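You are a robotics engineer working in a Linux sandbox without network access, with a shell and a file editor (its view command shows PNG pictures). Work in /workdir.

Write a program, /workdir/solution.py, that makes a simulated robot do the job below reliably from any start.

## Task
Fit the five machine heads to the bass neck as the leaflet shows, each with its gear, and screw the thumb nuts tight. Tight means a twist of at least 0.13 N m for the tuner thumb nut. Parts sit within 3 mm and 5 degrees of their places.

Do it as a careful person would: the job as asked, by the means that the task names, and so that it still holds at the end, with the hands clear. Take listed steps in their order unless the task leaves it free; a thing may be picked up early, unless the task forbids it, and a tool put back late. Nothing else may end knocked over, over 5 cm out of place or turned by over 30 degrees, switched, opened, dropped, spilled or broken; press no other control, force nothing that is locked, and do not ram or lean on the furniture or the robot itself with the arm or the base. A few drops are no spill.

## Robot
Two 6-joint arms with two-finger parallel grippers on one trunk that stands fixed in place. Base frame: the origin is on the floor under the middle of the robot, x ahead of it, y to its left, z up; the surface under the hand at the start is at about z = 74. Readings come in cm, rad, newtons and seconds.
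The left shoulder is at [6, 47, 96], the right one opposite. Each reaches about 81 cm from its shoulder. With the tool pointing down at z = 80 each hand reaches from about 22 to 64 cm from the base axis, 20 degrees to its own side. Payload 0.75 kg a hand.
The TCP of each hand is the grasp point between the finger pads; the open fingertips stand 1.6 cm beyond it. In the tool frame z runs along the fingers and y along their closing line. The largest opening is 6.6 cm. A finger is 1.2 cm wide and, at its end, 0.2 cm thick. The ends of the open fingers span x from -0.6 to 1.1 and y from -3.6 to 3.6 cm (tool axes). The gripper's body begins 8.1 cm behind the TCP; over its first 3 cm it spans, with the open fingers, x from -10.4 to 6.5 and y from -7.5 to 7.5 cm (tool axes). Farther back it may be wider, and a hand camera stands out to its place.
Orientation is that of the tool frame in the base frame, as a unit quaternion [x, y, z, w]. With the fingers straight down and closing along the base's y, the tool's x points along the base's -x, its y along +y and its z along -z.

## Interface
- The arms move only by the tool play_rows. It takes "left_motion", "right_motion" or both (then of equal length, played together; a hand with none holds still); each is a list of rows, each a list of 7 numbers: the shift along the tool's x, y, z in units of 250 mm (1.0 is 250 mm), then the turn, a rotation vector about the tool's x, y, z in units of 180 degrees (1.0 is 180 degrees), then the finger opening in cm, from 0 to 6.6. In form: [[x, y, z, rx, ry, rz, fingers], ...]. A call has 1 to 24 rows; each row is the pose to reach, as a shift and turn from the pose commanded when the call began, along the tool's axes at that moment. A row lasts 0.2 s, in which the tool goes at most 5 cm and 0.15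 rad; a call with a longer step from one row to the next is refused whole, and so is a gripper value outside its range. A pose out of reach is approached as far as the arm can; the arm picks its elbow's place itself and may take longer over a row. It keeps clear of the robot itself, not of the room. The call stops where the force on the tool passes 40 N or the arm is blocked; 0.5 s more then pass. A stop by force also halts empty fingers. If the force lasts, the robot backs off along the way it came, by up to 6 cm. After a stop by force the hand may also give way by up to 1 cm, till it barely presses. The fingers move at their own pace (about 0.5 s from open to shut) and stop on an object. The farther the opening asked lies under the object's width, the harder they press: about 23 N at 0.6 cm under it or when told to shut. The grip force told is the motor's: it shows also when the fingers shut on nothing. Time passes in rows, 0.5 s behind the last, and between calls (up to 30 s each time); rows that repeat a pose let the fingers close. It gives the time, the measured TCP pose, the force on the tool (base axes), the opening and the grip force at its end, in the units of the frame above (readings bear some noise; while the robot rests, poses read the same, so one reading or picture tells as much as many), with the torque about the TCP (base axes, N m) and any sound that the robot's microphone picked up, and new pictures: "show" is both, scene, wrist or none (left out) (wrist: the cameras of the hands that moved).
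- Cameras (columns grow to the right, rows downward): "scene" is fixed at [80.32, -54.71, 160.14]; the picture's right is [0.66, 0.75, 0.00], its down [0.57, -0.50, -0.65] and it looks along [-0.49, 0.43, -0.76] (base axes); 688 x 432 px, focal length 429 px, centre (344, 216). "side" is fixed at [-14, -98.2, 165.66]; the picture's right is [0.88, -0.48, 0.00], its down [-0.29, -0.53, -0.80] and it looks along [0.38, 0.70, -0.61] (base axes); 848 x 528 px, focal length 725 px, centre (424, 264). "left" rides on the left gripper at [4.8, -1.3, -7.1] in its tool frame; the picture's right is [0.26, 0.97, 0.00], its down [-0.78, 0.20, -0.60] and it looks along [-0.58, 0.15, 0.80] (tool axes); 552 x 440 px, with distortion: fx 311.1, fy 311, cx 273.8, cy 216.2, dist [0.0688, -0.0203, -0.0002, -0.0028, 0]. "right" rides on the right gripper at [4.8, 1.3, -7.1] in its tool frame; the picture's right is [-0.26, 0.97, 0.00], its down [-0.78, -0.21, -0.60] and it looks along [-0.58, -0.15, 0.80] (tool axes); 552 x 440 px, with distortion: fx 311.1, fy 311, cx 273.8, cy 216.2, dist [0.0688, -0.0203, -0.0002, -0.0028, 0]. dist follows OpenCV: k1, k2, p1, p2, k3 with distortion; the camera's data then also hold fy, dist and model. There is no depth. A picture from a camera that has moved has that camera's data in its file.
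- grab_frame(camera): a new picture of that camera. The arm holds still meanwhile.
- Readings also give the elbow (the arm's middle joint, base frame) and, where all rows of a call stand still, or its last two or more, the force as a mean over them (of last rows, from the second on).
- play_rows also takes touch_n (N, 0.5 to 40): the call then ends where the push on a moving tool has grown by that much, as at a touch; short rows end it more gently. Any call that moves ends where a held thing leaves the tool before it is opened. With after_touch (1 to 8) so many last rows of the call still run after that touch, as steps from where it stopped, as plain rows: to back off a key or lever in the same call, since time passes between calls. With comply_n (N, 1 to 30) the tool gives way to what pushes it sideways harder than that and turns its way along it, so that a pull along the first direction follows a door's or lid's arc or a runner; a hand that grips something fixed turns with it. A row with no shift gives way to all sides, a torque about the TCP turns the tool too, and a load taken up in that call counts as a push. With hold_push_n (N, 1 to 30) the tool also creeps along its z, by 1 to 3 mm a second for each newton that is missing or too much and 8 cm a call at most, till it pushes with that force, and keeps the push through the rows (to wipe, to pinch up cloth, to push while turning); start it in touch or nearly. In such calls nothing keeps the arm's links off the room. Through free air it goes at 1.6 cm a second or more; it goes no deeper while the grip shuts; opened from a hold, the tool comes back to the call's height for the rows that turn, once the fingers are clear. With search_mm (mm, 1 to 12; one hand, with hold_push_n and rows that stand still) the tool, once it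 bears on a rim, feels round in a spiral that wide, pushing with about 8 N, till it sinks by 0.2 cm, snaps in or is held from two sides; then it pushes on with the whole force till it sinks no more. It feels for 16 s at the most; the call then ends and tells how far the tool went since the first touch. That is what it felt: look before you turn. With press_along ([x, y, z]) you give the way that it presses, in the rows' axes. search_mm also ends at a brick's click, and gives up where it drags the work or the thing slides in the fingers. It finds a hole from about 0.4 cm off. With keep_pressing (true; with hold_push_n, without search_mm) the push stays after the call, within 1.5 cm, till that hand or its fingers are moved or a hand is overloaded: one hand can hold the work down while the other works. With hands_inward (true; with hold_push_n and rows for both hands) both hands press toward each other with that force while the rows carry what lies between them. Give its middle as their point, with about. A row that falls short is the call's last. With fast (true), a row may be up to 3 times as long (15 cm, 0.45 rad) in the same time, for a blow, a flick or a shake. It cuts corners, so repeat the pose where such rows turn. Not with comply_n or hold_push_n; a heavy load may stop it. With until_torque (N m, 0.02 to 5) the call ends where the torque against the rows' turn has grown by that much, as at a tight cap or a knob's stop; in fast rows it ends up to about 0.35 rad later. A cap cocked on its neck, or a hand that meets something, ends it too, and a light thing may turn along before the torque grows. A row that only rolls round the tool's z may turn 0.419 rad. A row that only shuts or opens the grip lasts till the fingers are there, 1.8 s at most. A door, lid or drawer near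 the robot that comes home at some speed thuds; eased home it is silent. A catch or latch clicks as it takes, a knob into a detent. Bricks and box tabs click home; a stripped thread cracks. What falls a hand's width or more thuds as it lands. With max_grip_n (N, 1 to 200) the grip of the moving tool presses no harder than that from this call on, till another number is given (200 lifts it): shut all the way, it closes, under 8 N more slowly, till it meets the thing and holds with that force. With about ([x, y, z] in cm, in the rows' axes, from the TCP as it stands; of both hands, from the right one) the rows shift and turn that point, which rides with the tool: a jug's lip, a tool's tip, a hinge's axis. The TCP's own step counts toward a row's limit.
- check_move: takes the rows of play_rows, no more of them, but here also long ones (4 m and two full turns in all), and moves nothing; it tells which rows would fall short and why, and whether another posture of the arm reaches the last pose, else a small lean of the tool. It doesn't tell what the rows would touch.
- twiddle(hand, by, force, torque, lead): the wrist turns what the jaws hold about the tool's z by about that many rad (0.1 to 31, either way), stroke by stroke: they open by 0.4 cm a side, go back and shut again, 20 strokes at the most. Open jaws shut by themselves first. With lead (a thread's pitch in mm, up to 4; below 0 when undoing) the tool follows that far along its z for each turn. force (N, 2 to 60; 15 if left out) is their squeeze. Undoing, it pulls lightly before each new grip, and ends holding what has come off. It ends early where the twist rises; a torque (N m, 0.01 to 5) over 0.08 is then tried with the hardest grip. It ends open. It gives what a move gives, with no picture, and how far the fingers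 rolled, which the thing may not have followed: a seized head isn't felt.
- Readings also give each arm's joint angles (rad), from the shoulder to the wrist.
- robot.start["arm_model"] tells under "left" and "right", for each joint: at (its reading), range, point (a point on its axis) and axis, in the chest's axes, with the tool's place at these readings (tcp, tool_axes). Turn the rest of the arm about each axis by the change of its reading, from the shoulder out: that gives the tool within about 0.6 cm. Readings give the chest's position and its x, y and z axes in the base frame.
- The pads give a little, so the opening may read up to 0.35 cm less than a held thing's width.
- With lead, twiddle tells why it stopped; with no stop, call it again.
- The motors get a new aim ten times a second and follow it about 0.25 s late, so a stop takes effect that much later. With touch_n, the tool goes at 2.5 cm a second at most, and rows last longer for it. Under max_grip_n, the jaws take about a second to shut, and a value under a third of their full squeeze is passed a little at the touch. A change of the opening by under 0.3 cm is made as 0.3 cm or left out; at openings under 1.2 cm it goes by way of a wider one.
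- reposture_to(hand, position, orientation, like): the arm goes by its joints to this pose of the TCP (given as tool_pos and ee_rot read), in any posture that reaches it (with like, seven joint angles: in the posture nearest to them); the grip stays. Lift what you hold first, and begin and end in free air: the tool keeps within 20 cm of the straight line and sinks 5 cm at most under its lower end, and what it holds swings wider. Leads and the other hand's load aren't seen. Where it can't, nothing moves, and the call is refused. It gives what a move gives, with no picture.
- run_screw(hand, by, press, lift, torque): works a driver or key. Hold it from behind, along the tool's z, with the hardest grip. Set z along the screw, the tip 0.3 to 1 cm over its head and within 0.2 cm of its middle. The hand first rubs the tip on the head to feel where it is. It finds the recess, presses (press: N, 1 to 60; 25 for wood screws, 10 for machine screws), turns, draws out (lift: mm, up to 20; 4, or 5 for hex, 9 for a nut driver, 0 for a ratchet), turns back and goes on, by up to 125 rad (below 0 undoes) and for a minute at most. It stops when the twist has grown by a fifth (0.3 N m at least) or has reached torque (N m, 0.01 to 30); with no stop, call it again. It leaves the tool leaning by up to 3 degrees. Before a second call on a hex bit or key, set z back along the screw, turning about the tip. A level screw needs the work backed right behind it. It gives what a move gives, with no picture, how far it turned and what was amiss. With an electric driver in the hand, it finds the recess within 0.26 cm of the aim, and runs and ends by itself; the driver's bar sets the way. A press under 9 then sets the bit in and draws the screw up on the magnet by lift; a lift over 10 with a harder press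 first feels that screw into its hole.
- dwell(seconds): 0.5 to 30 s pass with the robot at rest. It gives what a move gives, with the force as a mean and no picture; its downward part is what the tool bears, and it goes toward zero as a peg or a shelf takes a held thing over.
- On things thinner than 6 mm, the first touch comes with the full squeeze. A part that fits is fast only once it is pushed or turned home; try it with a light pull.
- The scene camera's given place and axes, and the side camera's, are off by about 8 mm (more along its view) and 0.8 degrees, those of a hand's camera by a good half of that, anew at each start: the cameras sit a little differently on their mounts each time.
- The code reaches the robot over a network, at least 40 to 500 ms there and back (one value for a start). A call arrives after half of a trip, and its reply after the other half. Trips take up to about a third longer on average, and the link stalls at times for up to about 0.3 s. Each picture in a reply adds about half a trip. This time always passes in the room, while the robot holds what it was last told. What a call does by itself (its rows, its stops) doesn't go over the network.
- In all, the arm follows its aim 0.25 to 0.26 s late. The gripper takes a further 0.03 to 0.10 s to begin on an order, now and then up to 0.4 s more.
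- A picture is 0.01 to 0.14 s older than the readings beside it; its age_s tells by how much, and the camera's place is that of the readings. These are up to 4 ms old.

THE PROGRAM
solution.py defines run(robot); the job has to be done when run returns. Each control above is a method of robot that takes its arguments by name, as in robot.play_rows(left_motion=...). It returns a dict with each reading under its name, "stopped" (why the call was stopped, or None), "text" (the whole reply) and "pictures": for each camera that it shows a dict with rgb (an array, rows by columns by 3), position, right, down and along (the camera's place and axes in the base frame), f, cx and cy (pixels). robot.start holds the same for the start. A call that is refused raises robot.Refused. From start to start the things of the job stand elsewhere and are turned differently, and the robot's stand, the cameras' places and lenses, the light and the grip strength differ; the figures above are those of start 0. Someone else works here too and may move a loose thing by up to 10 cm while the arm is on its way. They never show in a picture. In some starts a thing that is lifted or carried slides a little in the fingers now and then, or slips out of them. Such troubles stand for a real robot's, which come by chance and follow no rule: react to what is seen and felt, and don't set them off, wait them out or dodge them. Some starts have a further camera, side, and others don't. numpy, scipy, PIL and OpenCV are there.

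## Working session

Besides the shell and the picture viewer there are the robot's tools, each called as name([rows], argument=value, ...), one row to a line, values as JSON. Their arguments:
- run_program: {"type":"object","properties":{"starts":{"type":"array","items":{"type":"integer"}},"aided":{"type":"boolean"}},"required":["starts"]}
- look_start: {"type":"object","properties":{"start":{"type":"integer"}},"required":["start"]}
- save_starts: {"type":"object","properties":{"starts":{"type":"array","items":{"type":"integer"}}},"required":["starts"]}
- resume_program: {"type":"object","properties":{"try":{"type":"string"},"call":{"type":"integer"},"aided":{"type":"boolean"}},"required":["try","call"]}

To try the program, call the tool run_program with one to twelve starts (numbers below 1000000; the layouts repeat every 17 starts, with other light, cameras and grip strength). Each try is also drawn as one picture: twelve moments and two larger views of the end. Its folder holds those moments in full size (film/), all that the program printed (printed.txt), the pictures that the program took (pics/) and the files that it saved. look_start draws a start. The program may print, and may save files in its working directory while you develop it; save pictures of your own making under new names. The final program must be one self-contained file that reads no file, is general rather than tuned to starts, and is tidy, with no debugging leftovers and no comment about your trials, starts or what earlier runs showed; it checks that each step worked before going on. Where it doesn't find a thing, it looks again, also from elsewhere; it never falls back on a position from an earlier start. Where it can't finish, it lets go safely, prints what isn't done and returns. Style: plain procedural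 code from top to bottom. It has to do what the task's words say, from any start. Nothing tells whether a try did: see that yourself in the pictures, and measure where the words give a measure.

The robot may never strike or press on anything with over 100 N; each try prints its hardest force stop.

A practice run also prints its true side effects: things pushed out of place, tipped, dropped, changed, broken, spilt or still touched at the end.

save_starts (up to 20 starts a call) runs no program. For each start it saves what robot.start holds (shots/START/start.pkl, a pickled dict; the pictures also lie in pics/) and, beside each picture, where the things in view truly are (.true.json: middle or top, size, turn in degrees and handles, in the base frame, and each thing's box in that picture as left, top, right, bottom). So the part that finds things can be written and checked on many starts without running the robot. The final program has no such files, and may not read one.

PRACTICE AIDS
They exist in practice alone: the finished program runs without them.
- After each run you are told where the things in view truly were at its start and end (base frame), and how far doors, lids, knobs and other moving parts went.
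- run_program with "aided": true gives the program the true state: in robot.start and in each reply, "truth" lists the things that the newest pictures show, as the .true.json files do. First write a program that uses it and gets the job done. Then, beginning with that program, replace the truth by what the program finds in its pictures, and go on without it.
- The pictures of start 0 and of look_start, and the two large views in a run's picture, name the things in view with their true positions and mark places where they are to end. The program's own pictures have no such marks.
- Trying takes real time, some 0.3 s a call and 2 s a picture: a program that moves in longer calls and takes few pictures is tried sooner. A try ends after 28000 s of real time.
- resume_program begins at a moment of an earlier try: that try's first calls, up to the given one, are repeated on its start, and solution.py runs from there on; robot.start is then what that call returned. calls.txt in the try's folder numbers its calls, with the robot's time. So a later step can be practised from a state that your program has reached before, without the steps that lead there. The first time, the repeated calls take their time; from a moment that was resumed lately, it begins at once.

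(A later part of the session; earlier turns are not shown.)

```bash
cd /workdir && wc -l src/*.py && cat src/10_math.py src/20_arm.py
```

```text
  100 src/10_math.py
  158 src/20_arm.py
   80 src/30_camera.py
  188 src/35_room.py
  114 src/40_holes.py
   88 src/45_survey.py
  171 src/50_shapes.py
  207 src/55_find.py
  183 src/60_grasps.py
  216 src/65_handle.py
   87 src/70_screw.py
  204 src/80_job.py
 1796 total
"""Fit five machine heads, their gears and their thumb nuts to the bass neck.

Lengths are in cm. Places are given in the board's frame: its origin is on the floor under
the middle of the work board, x runs across the board away from the robot, y along it toward
the headstock, z up. Each arm is calibrated against the holes in the headstock and the racks.
"""
from types import SimpleNamespace

import cv2
import numpy as np
from scipy import ndimage
from scipy.spatial.transform import Rotation

inv, norm = np.linalg.inv, np.linalg.norm
UP = np.array([0.0, 0.0, 1.0])
DOWN = np.diag([-1.0, 1.0, -1.0])
job = SimpleNamespace()


class Trouble(Exception):
    """A step that did not work."""


# ---------------------------------------------------------------- poses

def turn(vector):
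    return cv2.Rodrigues(np.asarray(vector, float))[0]


def turn_of(R):
    return Rotation.from_matrix(R[..., :3, :3]).as_rotvec()


def rot_x(a):
    return turn([a, 0, 0])


def rot_y(a):
    return turn([0, a, 0])


def rot_z(a):
    return turn([0, 0, a])


def unit(v):
    return np.asarray(v, float) / norm(v, axis=-1, keepdims=True)


def wrap(a):
    return (a + np.pi) % (2 * np.pi) - np.pi


def pose(R=np.eye(3), p=(0, 0, 0)):
    T = np.eye(4)
    T[:3, :3], T[:3, 3] = R, p
    return T


def shifted(T, by):
    return pose(p=by) @ T


def turned(T, vector, about):
    R = turn(vector)
    return pose(R, about - R @ about) @ T


def nudged(T, x):
    """T moved in its own axes by a shift x[:3] and a turn x[3:]."""
    return T @ pose(turn(x[3:6]), x[:3])


def apply(T, points):
    return np.asarray(points, float) @ T[:3, :3].T + T[:3, 3]


def blend(A, B, share):
    R = turn(turn_of(B[:3, :3] @ A[:3, :3].T) * share) @ A[:3, :3]
    return pose(R, A[:3, 3] + (B[:3, 3] - A[:3, 3]) * share)


def gap(A, B):
    """Distance and angle between two poses."""
    cos = (np.trace(A[:3, :3].T @ B[:3, :3]) - 1) / 2
    return norm(A[:3, 3] - B[:3, 3]), np.arccos(np.clip(cos, -1, 1))


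def solve(residual, x, spread, scale, rounds=4):
    """Robust least squares with a Gaussian prior about zero; gives x and its information."""
    x, prior = np.array(x, float), np.diag(1 / np.square(spread))
    for _ in range(rounds):
        r = residual(x)
        J = np.stack([(residual(x + 1e-5 * e) - r) / 1e-5 for e in np.eye(len(x))], 1) / scale
        w = 1 / (1 + (r / (2 * scale)) ** 2)
        information = J.T @ (J * w[:, None]) + prior
        x -= np.linalg.solve(information, J.T @ (w * r / scale) + prior @ x)
    return x, information


# ---------------------------------------------------------------- the arms

SIDE = {"left": -1, "right": 1}
OTHER = {"left": "right", "right": "left"}
UPPER_ARM, FOREARM, HAND, ELBOW_OFFSET = 30.59, 30.0, 19.975, 0.1974
LOWEST = np.array([-2.95, -1.7, 0.42, -2.95, 0.16, -2.98])
HIGHEST = np.array([2.95, 1.2, 2.98, 2.95, 2.14, 2.98])
FRICTION = np.array([4.5, 14.0, 2.0, 1.0, 0.5, 2.5]) / 1000   # rad by which a joint trails its aim
WIDE = 6.6


def shoulder(hand):
    return np.array([6.0, -47.0 * SIDE[hand], 96.0])


def links(hand, q):
    """Axis and place of each joint, and the tool's pose, in the base frame."""
    s, start = SIDE[hand], shoulder(hand)
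    A = rot_z(s * q[0])
    elbow = start + A @ rot_y(q[1] + ELBOW_OFFSET)[:, 2] * UPPER_ARM
    B = A @ rot_y(q[1] + q[2])
    wrist = elbow + B[:, 2] * FOREARM
    C = B @ rot_z(s * q[3])
    R = C @ rot_y(q[4]) @ rot_z(s * q[5])
    axes = np.array([s * UP, A[:, 1], A[:, 1], s * B[:, 2], C[:, 1], s * R[:, 2]])
    return axes, np.array([start, start, elbow, wrist, wrist, wrist]), pose(R, wrist + R[:, 2] * HAND)


def forward(hand, q):
    return links(hand, q)[2]


def jacobian(hand, q):
    axes, places, T = links(hand, q)
    return np.vstack([np.cross(axes, T[:3, 3] - places).T, axes.T])


def inverse(hand, T):
    """Joint angles for one or many tool poses in the base frame; a stretched arm if too far."""
    s = SIDE[hand]
    w = T[..., :3, 3] - T[..., :3, 2] * HAND - shoulder(hand)
    d = norm(w, axis=-1)
    swing, slope = np.arctan2(w[..., 1], w[..., 0]), np.arccos(w[..., 2] / d)
    a = np.arccos(np.clip((UPPER_ARM ** 2 + d * d - FOREARM ** 2) / (2 * UPPER_ARM * d), -1, 1))
    b = np.arccos(np.clip((FOREARM ** 2 + d * d - UPPER_ARM ** 2) / (2 * FOREARM * d), -1, 1))
    forearm = Rotation.from_euler("ZY", np.stack([swing, slope + b], -1)).as_matrix()
    M = np.swapaxes(forearm, -1, -2) @ T[..., :3, :3]
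    return np.stack([s * swing, slope - a - ELBOW_OFFSET, a + b + ELBOW_OFFSET,
                     s * np.arctan2(M[..., 1, 2], M[..., 0, 2]), np.arccos(np.clip(M[..., 2, 2], -1, 1)),
                     s * np.arctan2(M[..., 2, 1], -M[..., 2, 0])], -1)


def slack(q):
    """How far the joint nearest to the end of its useful range is from it."""
    return (np.minimum(q - LOWEST, HIGHEST - q) * [1, 1.5, 1, 1, 1, 1]).min(-1)


def true_pose(hand, q, calibration=None):
    """Where the tool truly is on the board when its joints read q."""
    c = job.arm[hand].calibration if calibration is None else calibration
    return shifted(forward(hand, q + c[:6]), -c[12:15])


def joints_for(hand, T):
    """The joint readings that truly put the tool at T."""
    c = job.arm[hand].calibration
    return inverse(hand, shifted(T, c[12:15])) - c[:6]


def tool(hand):
    return true_pose(hand, job.arm[hand].q)


def note(reply):
    job.reply = reply
    for hand, arm in job.arm.items():
        arm.read = pose(Rotation.from_quat(reply[hand + "_ee_rot"]).as_matrix(), reply[hand + "_tool_pos"])
        arm.joints = np.delete(reply[hand + "_joint angles"], 2)
        arm.q, arm.width = reading(hand, arm.read), reply[hand + "_width"]
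        arm.force, arm.moment = np.array(reply[hand + "_contact_force"]), np.array(reply[hand + "_moment"])


def reading(hand, T):
    """The joint angles of a pose that the arm has just read, with its wrist bent as it is."""
    q = inverse(hand, T)
    if job.arm[hand].joints[4] < 0:
        q[3:] = wrap(q[3] + np.pi), -q[4], wrap(q[5] + np.pi)
    return q


def play(hand, aims, openings=None, **options):
    """Send tool aims (base frame) as rows. Gives the reason if the robot stopped."""
    arm = job.arm[hand]
    openings = np.broadcast_to(arm.opening if openings is None else openings, len(aims))
    show, done = options.pop("show", None), 0
    while done < len(aims):
        rows = []
        for aim, opening in zip(aims[done:done + 24], openings[done:]):
            D = inv(arm.aim) @ aim
            if norm(turn_of(D)) > 2.6:
                break
            rows.append([round(float(v), 8) for v in (*D[:3, 3] / 25, *turn_of(D) / np.pi, opening)])
        done += len(rows)
        if show and done == len(aims):
            options["show"] = show
        note(job.robot.play_rows(**{hand + "_motion": rows}, **options))
        arm.aim, arm.opening = aims[done - 1], float(openings[done - 1])
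        if job.reply["stopped"] or "out of reach" in job.reply["text"]:
            arm.aim, arm.bias = arm.read, np.zeros(6)
            return job.reply["stopped"] or "out of reach"
    return None


def aims_for(hand, path):
    """Aims that lead through these joint readings, each joint ahead by its friction and its usual miss."""
    arm = job.arm[hand]
    last, aims = arm.q.copy(), []
    for q in path:
        moves = abs(q - last) > 0.0003
        arm.way[moves], last[moves] = np.sign(q - last)[moves], q[moves]
        aim, before = forward(hand, q + arm.bias + arm.way * FRICTION), aims[-1] if aims else arm.aim
        steps = int(max(gap(before, aim) / np.array([4.8, 0.145]))) + 1
        aims += [blend(before, aim, (k + 1) / steps) for k in range(steps)]
    return aims


def follow(hand, path, opening=None, learn=0.6):
    """Set the fingers, go through joint readings and learn from the miss at the end."""
    arm, aims = job.arm[hand], aims_for(hand, path)
    q0 = arm.q  # DEV
    waits = 0 if opening in (None, arm.opening) else 2
    stopped = play(hand, [arm.aim] * waits + aims + aims[-1:], opening)
    LOG.append(dict(tag='follow', hand=hand, n=job.robot.n, q0=q0, path=np.array(path), aims=inverse(hand, np.array(aims)), q=arm.q, way=arm.way.copy(), bias=arm.bias.copy(), stopped=stopped, held=bool(arm.part), force=arm.force))  # DEV
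    if stopped:
        raise Trouble("the %s hand was stopped: %s" % (hand, stopped))
    J = jacobian(hand, arm.q) * np.repeat([1, 10], 3)[:, None]
    miss = np.linalg.solve(J.T @ J + np.eye(6), J.T @ J @ wrap(path[-1] - arm.q))
    arm.bias = np.clip(arm.bias + learn * miss, -0.04, 0.04)


def between(start, goal, step):
    n = int(max(gap(start, goal) / np.array([step, 0.05 * step]))) + 1
    return np.array([blend(start, goal, (k + 1) / n) for k in range(n)])


def move(hand, goal, step=1.0, learn=0.6):
    """Move the tool straight to the goal."""
    path = joints_for(hand, between(tool(hand), goal, step))
    if abs(np.diff(np.vstack([job.arm[hand].q, path]), axis=0)).max() > 1:
        raise Trouble("the %s arm can't go straight there" % hand)
    follow(hand, path, learn=learn)


def set_fingers(hand, opening, **options):
    play(hand, [job.arm[hand].aim] * 2, opening, **options)
    return job.arm[hand].width
```

```bash
cd /workdir && cat src/30_camera.py src/35_room.py
```

```text
# ---------------------------------------------------------------- pictures

def nominal_mount(hand):
    s = SIDE[hand]
    axes = [[-s * 0.2563, -0.776, -0.5766], [0.9666, -s * 0.2056, -s * 0.1527], [0, -0.5966, 0.8026]]
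    return pose(Rotation.from_matrix(axes).as_matrix(), [4.8, 1.3 * s, -7.05])


MOUNT = {hand: nominal_mount(hand) for hand in SIDE}
MAT_TINT = (0.65, -0.08)


def tints(rgb):
    """How much redder and how much bluer than green each pixel is."""
    level = np.log(rgb.astype(np.float32) + 6)
    return level[..., 0] - level[..., 1], level[..., 2] - level[..., 1]


def as_view(hand, picture):
    """A hand camera's picture together with the joint readings that belong to it."""
    arm = job.arm[hand]
    axes = Rotation.from_matrix(np.stack([picture[k] for k in ("right", "down", "along")], 1)).as_matrix()
    q = reading(hand, pose(axes @ MOUNT[hand][:3, :3].T, arm.read[:3, 3]))
    K = np.array([[picture["f"], 0, picture["cx"]], [0, picture["fy"], picture["cy"]], [0, 0, 1]])
    rgb = np.asarray(picture["rgb"], np.uint8)
    red, blue = tints(cv2.resize(rgb, None, fx=0.2, fy=0.2, interpolation=cv2.INTER_AREA))
    mat = (red > 0.4) & (abs(blue) < 0.22)
    if mat.mean() > 0.1:
        arm.casts.append([np.median(red[mat]) - MAT_TINT[0], 0, np.median(blue[mat]) - MAT_TINT[1]])
    return SimpleNamespace(hand=hand, q=q, width=arm.width, K=K, dist=np.array(picture["dist"], float), rgb=rgb, maps={},
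                           gains=np.exp(-np.median(arm.casts[-15:], 0)).astype(np.float32),
                           other=(job.arm[OTHER[hand]].q, job.arm[OTHER[hand]].width))


def snap(hand, opening=None):
    play(hand, [job.arm[hand].aim], opening, show="wrist")
    return as_view(hand, job.reply["pictures"][hand])


def mount(hand, calibration=None):
    c = job.arm[hand].calibration if calibration is None else calibration
    return nudged(MOUNT[hand], c[6:12])


def camera(view, calibration=None):
    return true_pose(view.hand, view.q, calibration) @ mount(view.hand, calibration)


def project(view, points):
    """Pixels of points given in the camera's frame."""
    depth = np.maximum(points[..., 2], 0.3)
    x, y = points[..., 0] / depth, points[..., 1] / depth
    k1, k2, p1, p2 = view.dist[:4]
    r = np.minimum(x * x + y * y, 2.0)
    g = 1 + k1 * r + k2 * r * r
    flat = np.stack([x * g + 2 * p1 * x * y + p2 * (r + 2 * x * x), y * g + p1 * (r + 2 * y * y) + 2 * p2 * x * y], -1)
    return flat * np.diag(view.K)[:2] + view.K[:2, 2]


def on_level(view, C, pixels, z):
    """Where the rays through these pixels meet the level z."""
    flat = cv2.undistortPoints(np.asarray(pixels, float).reshape(-1, 1, 2), view.K, view.dist)[:, 0]
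    rays = np.c_[flat, np.ones(len(flat))] @ C[:3, :3].T
    return C[:3, 3] + rays * ((z - C[2, 3]) / np.minimum(rays[:, 2], -0.02))[:, None]


def in_frame(view, pixels, margin=3):
    return ((pixels > margin) & (pixels < np.array(view.rgb.shape[1::-1]) - 1 - margin)).all(-1)


def sample(image, pixels):
    pixels = pixels.astype(np.float32)
    return cv2.remap(image, pixels[..., 0], pixels[..., 1], cv2.INTER_LINEAR, borderMode=cv2.BORDER_REPLICATE)


def circle(radius, n, z=0.0):
    a = np.arange(n) * 2 * np.pi / n
    return np.stack([radius * np.cos(a), radius * np.sin(a), np.full(n, z)], 1)


# ---------------------------------------------------------------- keeping clear

def box(low, high):
    low, high = np.array(low, float), np.array(high, float)
    return SimpleNamespace(T=pose(p=(low + high) / 2), half=(high - low) / 2, round=False)


def rod(start, end, radius):
    start, end = np.array(start, float), np.array(end, float)
    R = Rotation.align_vectors([end - start], [UP])[0].as_matrix()
    return SimpleNamespace(T=pose(R, (start + end) / 2), half=np.array([radius, radius, norm(end - start) / 2]), round=True)


def plank(start, end, width, low, high):
    """A level box on the left of the line from start to end."""
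    along = end - start
    return placed(pose(rot_z(np.arctan2(along[1], along[0])), [*start, 0]), [box([0, 0, low], [norm(along), width, high])])[0]


def placed(T, solids):
    return [SimpleNamespace(T=T @ s.T, half=s.half, round=s.round) for s in solids]


def shrunk(solids, by):
    return [SimpleNamespace(T=s.T, half=s.half - by, round=s.round) for s in solids]


def distance(solids, points, enough=6.0):
    """How far each point is from the nearest solid, up to enough; below zero inside one."""
    flat = np.ascontiguousarray(points.reshape(-1, 3).T, np.float32)
    least = np.full(flat.shape[1], enough, np.float32)
    lowest, highest = flat.min(1, initial=1e6), flat.max(1, initial=-1e6)
    for s in solids:
        R, middle, half = (v.astype(np.float32) for v in (s.T[:3, :3], s.T[:3, 3], s.half))
        reach = abs(R) @ half + np.float32(enough)
        low, high = middle - reach, middle + reach
        if (low < highest).all() and (high > lowest).all():
            near = np.flatnonzero(((flat > low[:, None]) & (flat < high[:, None])).all(0))
            x, y, z = abs(R.T @ (flat[:, near] - middle[:, None]))
            x, y, z = (np.hypot(x, y) - half[0], -enough, z - half[2]) if s.round else (x - half[0], y - half[1], z - half[2])
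            outside = np.sqrt(np.maximum(x, 0) ** 2 + np.maximum(y, 0) ** 2 + np.maximum(z, 0) ** 2)
            least[near] = np.minimum(least[near], outside + np.minimum(np.maximum(np.maximum(x, y), z), 0))
    return least.reshape(points.shape[:-1])


TABLE_TOP, MAT_TOP, RACK_TOP, NECK_TOP = 74.0, 75.3, 78.7, 79.2
PEGS = [np.array([-6.2, -3.5 - 5.6 * k, 76.1]) for k in range(5)]
BENCH = [box([-20.5, -200, 50], [200, 200, TABLE_TOP]), box([-17, -53, 60], [17, 53, MAT_TOP])]
HEADSTOCK_EDGE = np.array([(6.3, 3), (8.3, 7.3), (8.5, 17), (7.5, 22.5), (4.6, 26.2), (1.5, 26.2), (-0.2, 23.5), (-0.3, 16), (-1, 8.3), (1.6, 3)])
NECK = [rod([3.95 + side * heel, -50, z], [3.95 + side * top, 4, z], radius)
        for side in (-1, 1) for heel, top, z, radius in [(2.65, 1.35, 77.8, 0.9), (1.3, 0.5, 78.15, 1.1)]] + [
    box([0.3, -1.5, 75], [7.6, 1.5, 78.1]), box([-1, -47, 75], [9, -41, 78.2]), box([1.6, 3, 77.6], [6.3, 23.6, NECK_TOP])] + [
    plank(start, end, 2.6, 77.6, NECK_TOP) for start, end in zip(HEADSTOCK_EDGE, HEADSTOCK_EDGE[1:])]
RACKS = [box([-6.1, 38.6, 75], [-1.9, 51.3, RACK_TOP]), box([9.9, 31.4, 75], [14.1, 51.3, RACK_TOP])]
LEAFLET, CLOTH = box([18, -25, 74], [45, 25, 100]), box([19, 25, 74], [45, 70, 80])
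WOOD = BENCH[1:] + NECK + RACKS
GROUND = BENCH + NECK + RACKS + [rod(peg - UP, peg + 0.3 * UP, 0.6) for peg in PEGS]
FURNITURE = GROUND + [LEAFLET, CLOTH]
STAND = [box([-30, -70, 0], [16, 70, 89.3]), rod([0, 0, 89], [0, 0, 180], 7)] + [   # the robot's own, in the base frame
    rod(shoulder(hand) - 8 * UP, shoulder(hand) + 4 * UP, 9) for hand in SIDE]
CLUTTER = box([-22, -60, 74], [18, 70, 81.8])   # all that may lie on the bench

# A finger in the tool's frame, from its tip back: z, least x, greatest x, thickness.
FINGER = np.array([[1.62, -0.12, 0.9, 0.17], [0, -0.8, 1.35, 0.68], [-2, -1.55, 1.95, 1.45],
                   [-4, -2.3, 2.55, 2.1], [-5.4, -2.7, 3.3, 2.25], [-6.3, -2.5, 3.1, 2.25]])
LEVELS = np.array([1.62, 1.1, 0.5, -0.2, -1, -2, -3, -4, -5.4, -6.3])
# The fingers' rail, the camera, the motor's housing and the wrist.
BODY = [box([-3.5, -7.6, -9.5], [2.7, 7.6, -7.3]), box([2.7, -2.5, -9], [6.7, 2.5, -6.6]),
        box([-11, -2.5, -13.7], [-3.5, 2.5, -9.3]), box([-4, -4, -22], [4, 4, -9.5])]


def corners(xs, ys, zs):
    return np.array([[x, y, z] for x in xs for y in ys for z in zs], float)


def skin(solids, spacing):
    """Points on the surface of these solids."""
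    points = []
    for s in solids:
        grid = corners(*[np.linspace(-1, 1, int(2 * half / spacing) + 2) for half in s.half])
        grid = grid[abs(grid).max(1) == 1]
        if s.round:
            grid[:, :2] *= (abs(grid[:, :2]).max(1) / (norm(grid[:, :2], axis=1) + 1e-9))[:, None]
        points.append(apply(s.T, grid * s.half))
    return np.vstack(points)


BODY_POINTS = np.vstack([skin(BODY[:3], 2.3), skin(BODY[3:], 6)])


def finger(side, opening, levels=LEVELS):
    rows = np.stack([np.interp(-levels, -FINGER[:, 0], column) for column in FINGER.T], 1)
    return np.array([[low + (high - low) * x, side * (opening / 2 + y * thick), z]
                     for z, low, high, thick in rows for x in (0, 0.5, 1) for y in (0, 1)])


def gripper_points(opening):
    return np.vstack([finger(-1, opening), finger(1, opening), BODY_POINTS])


def hand_points(hand, opening):
    """Points on the gripper and on what it holds."""
    arm = job.arm[hand]
    held = [apply(arm.hold, skin(arm.part.shape.solids, 1.0))] if arm.part else []
    return np.vstack([gripper_points(opening)] + held)


def gripper_solids(opening):
    rings = [finger(side, opening).reshape(len(LEVELS), -1, 3) for side in (-1, 1)]
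    return BODY + [box(f[k:k + 2].min((0, 1)), f[k:k + 2].max((0, 1))) for f in rings for k in range(len(LEVELS) - 1)]


def arm_solids(hand):
    arm = job.arm[hand]
    start, _, elbow, wrist = links(hand, arm.q + arm.calibration[:6])[1][:4] - arm.calibration[12:15] + [0, 0, 1e-6]
    held = placed(arm.hold, arm.part.shape.solids) if arm.part else []
    return [rod(start, elbow, 4.5), rod(elbow, wrist, 4.5)] + placed(tool(hand), gripper_solids(arm.width) + held)


def part_solids(but=None):
    """The parts that no hand holds."""
    free = [p for p in job.parts if p is not but and all(p is not arm.part for arm in job.arm.values())]
    return [s for p in free for s in placed(p.T, p.shape.solids)]


def obstacles(but=None):
    board = np.mean([arm.calibration[12:15] for arm in job.arm.values()], 0)
    return FURNITURE + placed(pose(p=-board), STAND) + part_solids(but)


def room(poses, points, solids, enough=3.0):
    """For each tool pose, how much room these points of the tool have, up to enough; those farther back need more."""
    places = points @ np.swapaxes(poses[:, :3, :3], 1, 2) + poses[:, None, :3, 3]
    return (distance(solids, places, enough + 1.2) - 0.08 * np.clip(1.62 - points[:, 2], 0, 15)).min(1, initial=enough)


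def joint_way(a, b):
    n = int(abs(b - a).max() / 0.05) + 1
    return a + (b - a) * (np.arange(1, n + 1) / n)[:, None]


def thinned(hand, path):
    """As few of these joint readings as the longest row allows."""
    kept, poses, last, q = [], [forward(hand, q) for q in path], job.arm[hand].read, job.arm[hand].q
    for k, T in enumerate(poses):
        if k == len(path) - 1 or max(*gap(last, poses[k + 1]) / np.array([4.2, 0.125]), *abs(path[k + 1] - q) / 0.25) > 1:
            kept.append(path[k])
            last, q = T, path[k]
    return kept


def way_out(hand, q, rise, back):
    """Joint readings from q upward, and then back toward the shoulder."""
    T = true_pose(hand, q)
    home = unit((shoulder(hand) - forward(hand, q)[:3, 3]) * [1, 1, 0])
    shares = np.linspace(0, 1, int(rise + back) + 1)[1:, None]
    offsets = rise * np.sqrt(shares) * UP + back * shares ** 2 * home
    return np.vstack([q] + [joints_for(hand, shifted(T, by)) for by in offsets])


def travel(hand, goal, opening=None):
    """Go to the goal, over whatever lies between."""
    arm = job.arm[hand]
    points = hand_points(hand, max(arm.width, opening or 0))
    ends = [arm.q, joints_for(hand, goal)]
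    near = obstacles() + arm_solids(OTHER[hand])
    need = min(1.0, *room(np.array([tool(hand), goal]), points, near) - 0.15)
    short = gap(tool(hand), goal)[0] < 8
    for rise, back in [(0, 0), (3, 0), (6, 0), (6, 4), (10, 0), (10, 6), (15, 4), (15, 12), (5, 15), (22, 12)]:
        outs = [way_out(hand, q, rise, back) for q in ends]
        if any(slack(out).min() < min(slack(out[0]) - 0.01, 0) or abs(np.diff(out, axis=0)).max(initial=0) > 0.6 for out in outs):
            continue
        across = joint_way(outs[0][-1], outs[1][-1])
        path = np.vstack([outs[0][1:], across, outs[1][-2::-1]])
        over = np.array([true_pose(hand, q) for q in across[::2]])
        if (short or room(over, points, [CLUTTER]).min() > 0.5) and \
                room(np.array([true_pose(hand, q) for q in path]), points, near).min() > need:
            return follow(hand, thinned(hand, path), opening)
    raise Trouble("no free way for the %s hand" % hand)


def park(hand):
    s = SIDE[hand]
    goal = true_pose(hand, inverse(hand, pose(rot_z(s * 0.3) @ DOWN, [27, -s * 42, 100])))
    if gap(tool(hand), goal)[0] > 3:
        travel(hand, goal)
```

```bash
cd /workdir && cat src/40_holes.py src/45_survey.py src/50_shapes.py
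```

```text
# ---------------------------------------------------------------- the board and the calibration

PIN = np.array([0.0, 1.9, 0.0])
# Seats of a machine head, its paddle along the seat's x: the far side of the headstock comes first.
SEATS = [pose(rot_z(a), [x, y, NECK_TOP]) for x, y, a in
         [(6.1, 17.4, 0), (6.1, 11.6, 0), (1.9, 9.6, np.pi), (1.9, 15.4, np.pi), (1.9, 21.2, np.pi)]]
RACK_SEATS = [pose(rot_z(np.pi), [x, y, RACK_TOP]) for x, y in
              [(-4.0, 41.8), (-4.0, 49.0), (12.0, 34.6), (12.0, 41.8), (12.0, 49.0)]]
HOLES = np.array([apply(T, p) for T in SEATS + RACK_SEATS for p in (np.zeros(3), PIN)])
HOLE_RADII = np.array([0.747, 0.252] * 5 + [0.782, 0.317] * 5)
HEADSTOCK = HOLES[:10].mean(0)
# Expected size of: the joints' offsets, the camera's shift and turn on its mount, the board's place,
# and the shift of the racks against the neck.
CALIBRATION_SPREAD = np.array([0.1, 0.02, 0.02, 0.06, 0.06, 0.04, 0.6, 0.6, 0.6, 0.009, 0.009, 0.009, 300, 300, 1, 0.15, 0.15, 0.05])


def dark_spots(view):
    """Pixel place and radius of each round dark spot on a bright ground."""
    green = cv2.GaussianBlur(view.rgb[..., 1].astype(np.float32), (0, 0), 0.6)
    ground = cv2.morphologyEx(green, cv2.MORPH_CLOSE, np.ones((51, 51), np.uint8))
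    spots = []
    for share in (0.72, 0.55):
        dark = ((green < share * ground) & (ground > 100)).astype(np.uint8)
        for contour in cv2.findContours(dark, cv2.RETR_LIST, cv2.CHAIN_APPROX_NONE)[0]:
            if len(contour) < 7:
                continue
            middle, (short, long), _ = cv2.fitEllipse(contour)
            if 0.35 * long < short and long < 60 and abs(cv2.contourArea(contour) / (np.pi * short * long / 4) - 1) < 0.1:
                if all(norm(np.subtract(middle, s[:2])) > 3 for s in spots):
                    spots.append((*middle, long / 2 + 0.5))
    return np.array(spots).reshape(-1, 3)


def hole_middle(view, C, k, near):
    """The pixel of hole k's middle, from its rim about the pixel near; None if the rim isn't whole."""
    local = apply(inv(C), HOLES[k] + np.vstack([circle(HOLE_RADII[k], 32), np.zeros(3)]))
    pixels = project(view, local)
    rim, middle = pixels[:-1], pixels[-1]
    along = np.roll(rim, 1, 0) - np.roll(rim, -1, 0)
    out = unit(np.stack([along[:, 1], -along[:, 0]], 1))
    out *= np.sign(((rim - middle) * out).sum(1))[:, None]
    bright = view.maps.setdefault("bright", view.rgb[..., :2].mean(2, dtype=np.float32))
    shift, steps = near - rim.mean(0), np.arange(-3.5, 3.6, 0.25)
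    for _ in range(2):
        line = sample(bright, (rim + shift)[:, None] + steps[:, None] * out[:, None])
        rise, at = line[:, 8:] - line[:, :-8], steps[4:-4]
        top = rise.max(1)
        w = np.maximum(rise - top[:, None] / 2, 0) * (abs(at - at[rise.argmax(1)][:, None]) < 1.6) + 1e-9
        offset, A = (w * at).sum(1) / w.sum(1), np.c_[out, np.ones(32)]
        good = (top > 10) & in_frame(view, rim + shift)
        if good.sum() < 28:
            return None
        fit = np.linalg.lstsq(A[good], offset[good], rcond=None)[0]
        shift += fit[:2]
    return middle + shift if (A @ fit - offset)[good].std() < 0.4 and abs(fit[2]) < 1.3 else None


def match_holes(view, reach, enough):
    """Tell which dark spots are which holes, if the board lies within reach of where it is thought."""
    C, spots = camera(view), dark_spots(view)
    if len(spots) < enough:
        return None
    places = on_level(view, C, spots[:, :2], NECK_TOP - 0.2)
    radii = spots[:, 2] * apply(inv(C), places)[:, 2] / view.K[0, 0]
    alike = abs(np.log(np.maximum(radii, 0.01)[:, None] / HOLE_RADII)) < 0.45
    tries = []
    for i, k in zip(*np.nonzero(alike & (HOLE_RADII > 0.5))):
        shift = (places[i] - HOLES[k]) * [1, 1, 0]
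        for angle in (0, -0.06, 0.06) if reach > 1 else (0,):
            if norm(shift) < reach:
                moved = apply(turned(pose(p=-shift), [0, 0, angle], HOLES[k]), places)
                miss = norm(moved[:, None, :2] - HOLES[:, :2], axis=2) + 9 * ~alike
                tries.append((np.maximum(1 - (miss.min(0) / 0.8) ** 2, 0).sum(), shift, miss))
    if not tries:
        return None
    score, shift, miss = max(tries, key=lambda t: t[0])
    rival = max([t[0] for t in tries if norm(t[1] - shift) > 1.5], default=0)
    if score < 0.75 * enough or score < rival + 1:
        return None
    middles = {k: hole_middle(view, shifted(C, -shift), k, spots[miss[:, k].argmin(), :2])
               for k in np.nonzero(miss.min(0) < 0.8)[0]}
    view.holes = {k: p for k, p in middles.items() if p is not None}
    return shift if len(view.holes) >= enough - 1 else None


def hole_misses(view, calibration):
    k = np.array(list(view.holes))
    seen = project(view, apply(inv(camera(view, calibration)), HOLES[k] + (k >= 10)[:, None] * calibration[15:18]))
    return (seen - np.array(list(view.holes.values()))).ravel()


def calibrate(hand, view):
    """Use the holes in this picture, if there are any, to improve the arm's calibration."""
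    arm = job.arm[hand]
    n = len(arm.views)
    shift = match_holes(view, 40 if n == 0 else 3.5 if n < 5 else 1.0, 7 if n == 0 else 5 if n < 5 else 3)
    if shift is None:
        return False
    start = arm.calibration.copy()
    if n == 0:
        start[12:15] += shift
    views = arm.views + [view]

    def misses(c):
        return np.concatenate([hole_misses(v, c) for v in views])

    rough = solve(misses, start, CALIBRATION_SPREAD, 10.0, 4)[0] if n < 6 else start
    calibration, information = solve(misses, rough, CALIBRATION_SPREAD, 0.4, 3)
    if np.median(abs(hole_misses(view, calibration))) > 1.5:
        return False
    arm.views, arm.calibration, arm.information = views, calibration, information
    return True


def axes_for(lean, toward, roll):
    """Axes whose z points down, leaning toward a bearing, and whose x points away from the bearing roll."""
    return turn(lean * np.array([np.sin(toward), -np.cos(toward), 0])) @ rot_z(roll) @ DOWN


LOOKING = 4.2   # the least opening that leaves the camera a free view between the fingers
BEARINGS = np.arange(-180, 180, 20) * np.pi / 180
CAMERA_AXES = np.array([axes_for(lean, toward, roll) for lean in (0.15, 0.4, 0.65, 0.85)
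                        for toward in BEARINGS[::1 if lean > 0.5 else 2] for roll in BEARINGS])


def viewpoints(hand, target, distance_, steepest):
    """Tool poses from which the hand's camera has a free view of the target."""
    R = CAMERA_AXES[-CAMERA_AXES[:, 2, 2] > np.cos(steepest)]
    C = np.tile(np.eye(4), (len(R), 1, 1))
    C[:, :3, :3], C[:, :3, 3] = R, target - R @ (distance_ * unit([0, -0.12, 1]))
    T = C @ inv(mount(hand))
    sight = target + unit(C[:, None, :3, 3] - target) * np.arange(1.5, 9)[:, None]
    T = T[(slack(joints_for(hand, T)) > 0.1) & (distance(FURNITURE, sight, 1).min(1) > 0.6)]
    return T[room(T, gripper_points(max(job.arm[hand].width, LOOKING))[::2], obstacles()) > 1.8]


def look(hand, target, distance_, count=1, steepest=0.9):
    """Pictures of the target from well different directions."""
    park(OTHER[hand])
    arm = job.arm[hand]
    for farther in (1, 1.2, 1.5, 1.9):
        choices = viewpoints(hand, target, distance_ * farther, steepest)
        if len(choices) > 15:
            break
    if not len(choices):
        raise Trouble("the %s hand's camera can't get a view" % hand)
    joints, directions = joints_for(hand, choices), unit((choices @ mount(hand))[:, :3, 3] - target)
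    views, apart = [], np.full(len(choices), 1.0)
    for _ in range(count):
        k = np.argmax(apart - 0.1 * abs(joints - arm.q).max(1) + 0.3 * np.minimum(slack(joints), 0.4))
        travel(hand, choices[k])
        views.append(snap(hand, max(arm.opening, LOOKING)))
        apart = np.minimum(apart, norm(directions - directions[k], axis=1))
    return views


def find_board(hand):
    """Look about until the holes of the headstock are found."""
    s = SIDE[hand]
    for x, y in [(51, 3), (51, 3 + 10 * s), (51, 3 - 10 * s), (60, 0), (42, 0), (55, -20), (55, 25)]:
        for roll, distance_ in ((0.5 * s, 30), (1.0 * s, 25)):
            R = axes_for(0.05, roll, roll)
            q = inverse(hand, pose(R, [x, y, NECK_TOP] - R @ apply(MOUNT[hand], [0, 0, distance_])))
            if slack(q) > -0.1:
                follow(hand, thinned(hand, joint_way(job.arm[hand].q, q)))
                if calibrate(hand, snap(hand)):
                    return
    raise Trouble("the %s hand's camera doesn't find the headstock" % hand)


def calibrate_arm(hand, count=10):
    """Take the pictures of the holes that teach the most about the arm."""
    arm = job.arm[hand]
    random, choices, lessons = np.random.default_rng(0), [], []
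    targets = [(HEADSTOCK, d) for d in (15, 17, 19, 22, 26)] + [(HOLES[10:14].mean(0), 20), (HOLES[14:].mean(0), 22)]
    for target, distance_ in targets[:7 if hand == "left" else 5]:
        poses = viewpoints(hand, target, distance_, 0.7)
        poses = poses[room(poses, gripper_points(WIDE)[::3], [CLUTTER]) > 2.5] if len(poses) else poses
        choices += list(random.permutation(poses)[:18])
    for T in choices:
        view = SimpleNamespace(**{**vars(arm.views[0]), "q": joints_for(hand, T), "maps": {}})
        pixels = project(view, apply(inv(camera(view)), HOLES))
        free = (pixels[:, 1] < 140) | (abs(pixels[:, 0] - view.K[0, 2]) < 0.45 * pixels[:, 1])
        view.holes = {k: pixels[k] for k in np.nonzero(in_frame(view, pixels, 15) & free)[0]}
        J = np.stack([hole_misses(view, arm.calibration + 1e-5 * e) / 1e-5 for e in np.eye(18)], 1) \
            if len(view.holes) > 5 else np.zeros((1, 18))
        lessons.append(J.T @ J / 0.5 ** 2)
    for _ in range(min(3 * count, len(choices))):
        if len(arm.views) >= count:
            return
        ways = abs(joints_for(hand, np.array(choices)) - arm.q).max(1)
        gains = np.linalg.slogdet(arm.information + np.array(lessons))[1] - np.linalg.slogdet(arm.information)[1]
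        k = np.argmax(gains / (1 + ways * (3 if len(arm.views) < 3 else 0.5)))
        lessons.pop(k)
        try:
            travel(hand, choices.pop(k))
        except Trouble:
            continue
        calibrate(hand, snap(hand))
    raise Trouble("the %s arm can't be calibrated" % hand)


# ---------------------------------------------------------------- the parts and their outlines in a picture

def drum(radius, low, high, at=(0, 0), n=24):
    return np.vstack([circle(radius, n, low), circle(radius, n, high)]) + [*at, 0]


def head_pieces():
    """A machine head as convex pieces: z along its stud, x toward its paddle, the origin under its plate."""
    ring = drum(0.42, 0, 0.17, n=12)
    plate = np.vstack([ring + [x, y, 0] for x in (-1.12, 1.12) for y in (-1.03, 2.11)])
    paddle = np.vstack([drum(0.94, -0.18, 0.18, n=32), drum(1, -0.09, 0.09, n=32)])
    a = np.arctan2(paddle[:, 1], paddle[:, 0])
    paddle[:, :2] *= (1 - 0.035 * np.cos(3 * a) - 0.013 * np.cos(5 * a))[:, None] * [1.527, 1.675]
    return [plate, np.vstack([drum(0.69, -3.01, 0), circle(0.62, 24, -3.08)]), drum(0.33, 0.17, 0.82), drum(0.21, 0.82, 1.5),
            drum(0.17, -0.54, 0, PIN[:2]), paddle + [5.35, 1.94, 0.69],
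            drum(0.39, -1.23, 1.23, (1.94, 0.69))[:, [2, 0, 1]], drum(0.27, 1.47, 4.0, (1.94, 0.69))[:, [2, 0, 1]],
            corners((1.23, 1.47), (1.53, 2.35), (0.17, 1.16)), corners((-1.47, -1.23), (1.53, 2.35), (0.17, 1.16))]


HEAD = SimpleNamespace(
    name="machine head", look="metal", size=7.0, faint=0.38, clear=0.48, middle=np.array([1.5, 1.0, 0.0]), pieces=head_pieces(),
    solids=[box([-1.54, -1.45, 0], [1.54, 2.53, 0.18]), rod([0, 0, -3.15], [0, 0, 0], 0.7), rod([0, 0, 0], [0, 0, 1.6], 0.34),
            rod([-1.25, 1.94, 0.69], [1.25, 1.94, 0.69], 0.42), rod([1.4, 1.94, 0.7], [4, 1.94, 0.7], 0.27),
            box([-1.48, 1.53, 0], [-1.22, 2.35, 1.17]), box([1.22, 1.53, 0], [1.48, 2.35, 1.17]),
            rod([5.3, 1.94, 0.5], [5.3, 1.94, 0.9], 1.68), rod([0, 1.9, -0.55], [0, 1.9, 0], 0.2)],
    core=np.vstack([corners((-1.1, 0, 1.1), (-1, 0.5, 2), [0.1]), corners((-0.3, 0.3), [0], (-1, -1.8, -2.7)), [[0, 0, 1.1]],
                    corners((-1, 0, 1, 2.2, 3.2), [1.94], [0.7]), circle(1.15, 8) + [5.35, 1.94, 0.69], [[5.35, 1.94, 0.69]]]),
    usual=RACK_SEATS, turns=Rotation.random(4000, random_state=0).as_matrix(), doubt=[1, 1, 1, 0.3, 0.3, 0.3])
AXIS_TURNS = np.array([np.eye(3)] + [rot_z(a) @ rot_y(tilt) for tilt in (0.5, 1.0, np.pi / 2) for a in np.arange(12) * np.pi / 6])
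GEAR = SimpleNamespace(
    name="gear", look="brass", size=2.7, faint=0.5, clear=0.5, middle=np.array([0, 0, 0.35]), pieces=[drum(1.31, 0, 0.7, n=40)],
    solids=[rod([0, 0, 0], [0, 0, 0.7], 1.36)], core=drum(1.1, 0.1, 0.6, n=8),
    usual=[pose(p=peg) for peg in PEGS], turns=AXIS_TURNS, doubt=[1, 1, 1, 0.2, 0.2, 1e-3])
NUT = SimpleNamespace(
    name="thumb nut", look="black", size=2.0, faint=0.55, clear=0.55, middle=np.array([0, 0, 0.55]),
    pieces=[np.vstack([drum(0.885, 0, 0.95, n=32), circle(0.78, 32, 1.1)])],
    solids=[rod([0, 0, 0], [0, 0, 1.1], 0.9)], core=drum(0.75, 0.12, 0.95, n=8),
    usual=[], turns=AXIS_TURNS, doubt=[1, 1, 1, 0.2, 0.2, 1e-3])
# Colour differences count in full at an edge; brightness, which highlights spoil, counts a little.
EDGE_COLOURS = {"metal": np.float32([[1, -0.5, 0.08], [-1, -0.5, 0.08], [0, 0.95, 0.05]]),
                "brass": np.float32([[0.3, -0.5, 0.1], [-0.3, -0.5, 0.1], [0, 1.0, 0.05]]),
                "black": np.float32([[0.6, 0, 0], [0, 0.6, 0], [0, 0, 0.4]])}


def hull_mask(view, hulls):
    mask = np.zeros(view.rgb.shape[:2], np.uint8)
    for hull in hulls:
        cv2.fillConvexPoly(mask, np.round(np.clip(hull, -3000, 3000) * 16).astype(np.int32), 1, shift=4)
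    return mask


def hidden(view):
    """The pixels that the fingers of either hand cover."""
    if "hidden" not in view.maps:
        levels, hulls = np.r_[1.62, np.arange(1, -6.1, -0.5)], []
        other = inv(camera(view)) @ true_pose(OTHER[view.hand], view.other[0])
        for M, width in [(inv(mount(view.hand)), view.width)] + [(other, view.other[1])] * int(other[2, 3] > 5):
            for side in (-1, 1):
                pixels = project(view, apply(M, finger(side, width, levels)))
                pixels = pixels.reshape(len(levels), -1, 2).astype(np.float32)
                hulls += [cv2.convexHull(np.vstack(pixels[k:k + 2]))[:, 0] for k in range(len(levels) - 1)]
        view.maps["hidden"] = cv2.dilate(hull_mask(view, hulls), np.ones((7, 7), np.uint8))
    return view.maps["hidden"]


def ramp(value, none, full):
    return np.clip((value - none) / (full - none), 0, 1)


def likeness(view, look):
    """For each pixel, 0 to 1: how much it looks like metal, brass (with its glare or matt) or black plastic."""
    if look not in view.maps:
        rgb = cv2.GaussianBlur(view.rgb.astype(np.float32), (0, 0), 0.7)
        rgb *= 1 + (view.gains - 1) * ramp(rgb.min(2, keepdims=True), 250, 210)
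        red, blue = tints(rgb)
        green = rgb[..., 1]
        if look == "metal":
            like = ramp(red, 0.5, 0.1) * ramp(blue - 0.04 * ramp(green, 170, 220), -0.17, -0.08)
        elif look == "matt brass":
            like = ramp(blue - np.interp(red, [0.05, 0.3, 0.4, 0.55], [-0.3, -0.52, -0.52, -0.2]), 0, -0.12)
        elif look == "brass":
            like = np.maximum(likeness(view, "matt brass"), 0.65 * ramp(green, 185, 205) * ramp(red, 0.11, 0.06))
        else:
            grey = ramp(red, 0.5, 0.25) * ramp(red, -0.14, -0.06) * ramp(blue, -0.25, -0.15)
            shade = rgb.max(2) / np.percentile(rgb.max(2)[::8, ::8], 65)
            like = np.maximum(grey * ramp(green, 180, 150) * ramp(shade, 1.0, 0.8), ramp(shade, 0.44, 0.28))
        view.maps[look] = like.astype(np.float32)
    return view.maps[look]


def outline(view, M, shape, spacing=2.5):
    """The visible outline of a part at M in the camera's frame: its points, their pixels and normals."""
    hulls, rows = [], []
    for piece in shape.pieces:
        pixels = project(view, apply(M, piece))
        order = cv2.convexHull(pixels.astype(np.float32), returnPoints=False)[:, 0]
        loop = np.r_[order, order[0]]
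        sides = np.diff(pixels[loop], axis=0) + 1e-9
        length = np.r_[0, np.cumsum(norm(sides, axis=1))]
        at = np.arange(spacing / 2, min(length[-1], 2000), spacing)
        k = np.searchsorted(length, at) - 1
        share = ((at - length[k]) / (length[k + 1] - length[k]))[:, None]
        rows.append(np.c_[piece[loop[k]] * (1 - share) + piece[loop[k + 1]] * share, unit(sides[k][:, ::-1] * [1, -1])])
        hulls.append(pixels[order])
    rows = np.vstack(rows)
    pixels = project(view, apply(M, rows[:, :3]))
    beside = pixels + 2.2 * rows[:, 3:]
    seen = in_frame(view, beside)
    x, y = np.round(beside[seen]).astype(int).T
    seen[seen] = (hull_mask(view, hulls) | hidden(view))[y, x] == 0
    C, local = camera(view), apply(M, rows[:, :3])
    seen &= distance(WOOD, apply(C, local - unit(local) * np.array([0.3, 1.2, 2.5])[:, None, None]), 0.1).min(0) > -0.15
    return rows[seen, :3], pixels[seen], rows[seen, 3:]


def edges(view, look, pixels, normals, reach):
    """How far along each normal the part's edge lies, and how clear it is."""
    if "edge " + look not in view.maps:
        view.maps["edge " + look] = (view.rgb * view.gains) @ EDGE_COLOURS[look]
    steps = np.arange(-reach - 2, reach + 2.1, 0.5)
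    lines = pixels[:, None] + steps[:, None] * normals[:, None]
    colour, like, at = sample(view.maps["edge " + look], lines), sample(likeness(view, look), lines), steps[4:-4]
    change = norm(colour[:, 5:-3] - colour[:, 3:-5], axis=2)
    merit = np.sqrt(change) * np.maximum(like[:, :-8] - like[:, 8:] + 0.15, 0.02) * np.exp(-0.5 * (at / reach) ** 2)
    change *= abs(at - at[merit.argmax(1)][:, None]) < 1.3
    w = np.maximum(change - change.max(1, keepdims=True) / 2, 0) + 1e-9
    return (w * at).sum(1) / w.sum(1), np.clip(merit.max(1) / 2, 0, 1)


def fit(shape, sights, T, spread, reaches, frame=None):
    """Fit a part's pose to sights, each a view with the pose of T's frame in its camera.

    The spread holds for shifts and turns in the given frame, or else in the part's own. The last unknown is by how
    many pixels the picture widens the part. Gives the pose and the share of the outline that lies on an edge.
    """
    frame = T if frame is None else frame
    x, share, inner = np.zeros(7), 0.0, inv(frame) @ T
    for reach in reaches:
        found = []
        for view, M in sights:
            points, pixels, normals = outline(view, M @ nudged(frame, x) @ inner, shape, max(2.0, reach / 2))
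            if len(points):
                offset, weight = edges(view, shape.look, pixels, normals, reach)
                found.append((view, M, points, pixels + offset[:, None] * normals, normals, weight))
        if not found:
            return T, 0.0

        def misses(y):
            P = nudged(frame, y) @ inner
            return np.concatenate([(((project(view, apply(M @ P, points)) - goal) * normals).sum(1) + y[6]) * weight
                                   for view, M, points, goal, normals, weight in found])

        x = solve(misses, x, [*spread, 0.3], max(reach / 5, 0.5), 2)[0]
        weight = np.concatenate([f[5] for f in found])
        share = np.mean(weight * (abs(misses(x)) < 1.2 * weight))
    return nudged(frame, x) @ inner, float(share)


def silhouette(view, M, shape):
    """The pixels that a part at M in the camera's frame covers."""
    return hull_mask(view, [cv2.convexHull(project(view, apply(M, piece)).astype(np.float32))[:, 0] for piece in shape.pieces])


def on_board(views):
    return [(view, inv(camera(view))) for view in views]


def in_hand(views):
    return [(view, inv(mount(view.hand))) for view in views]
```

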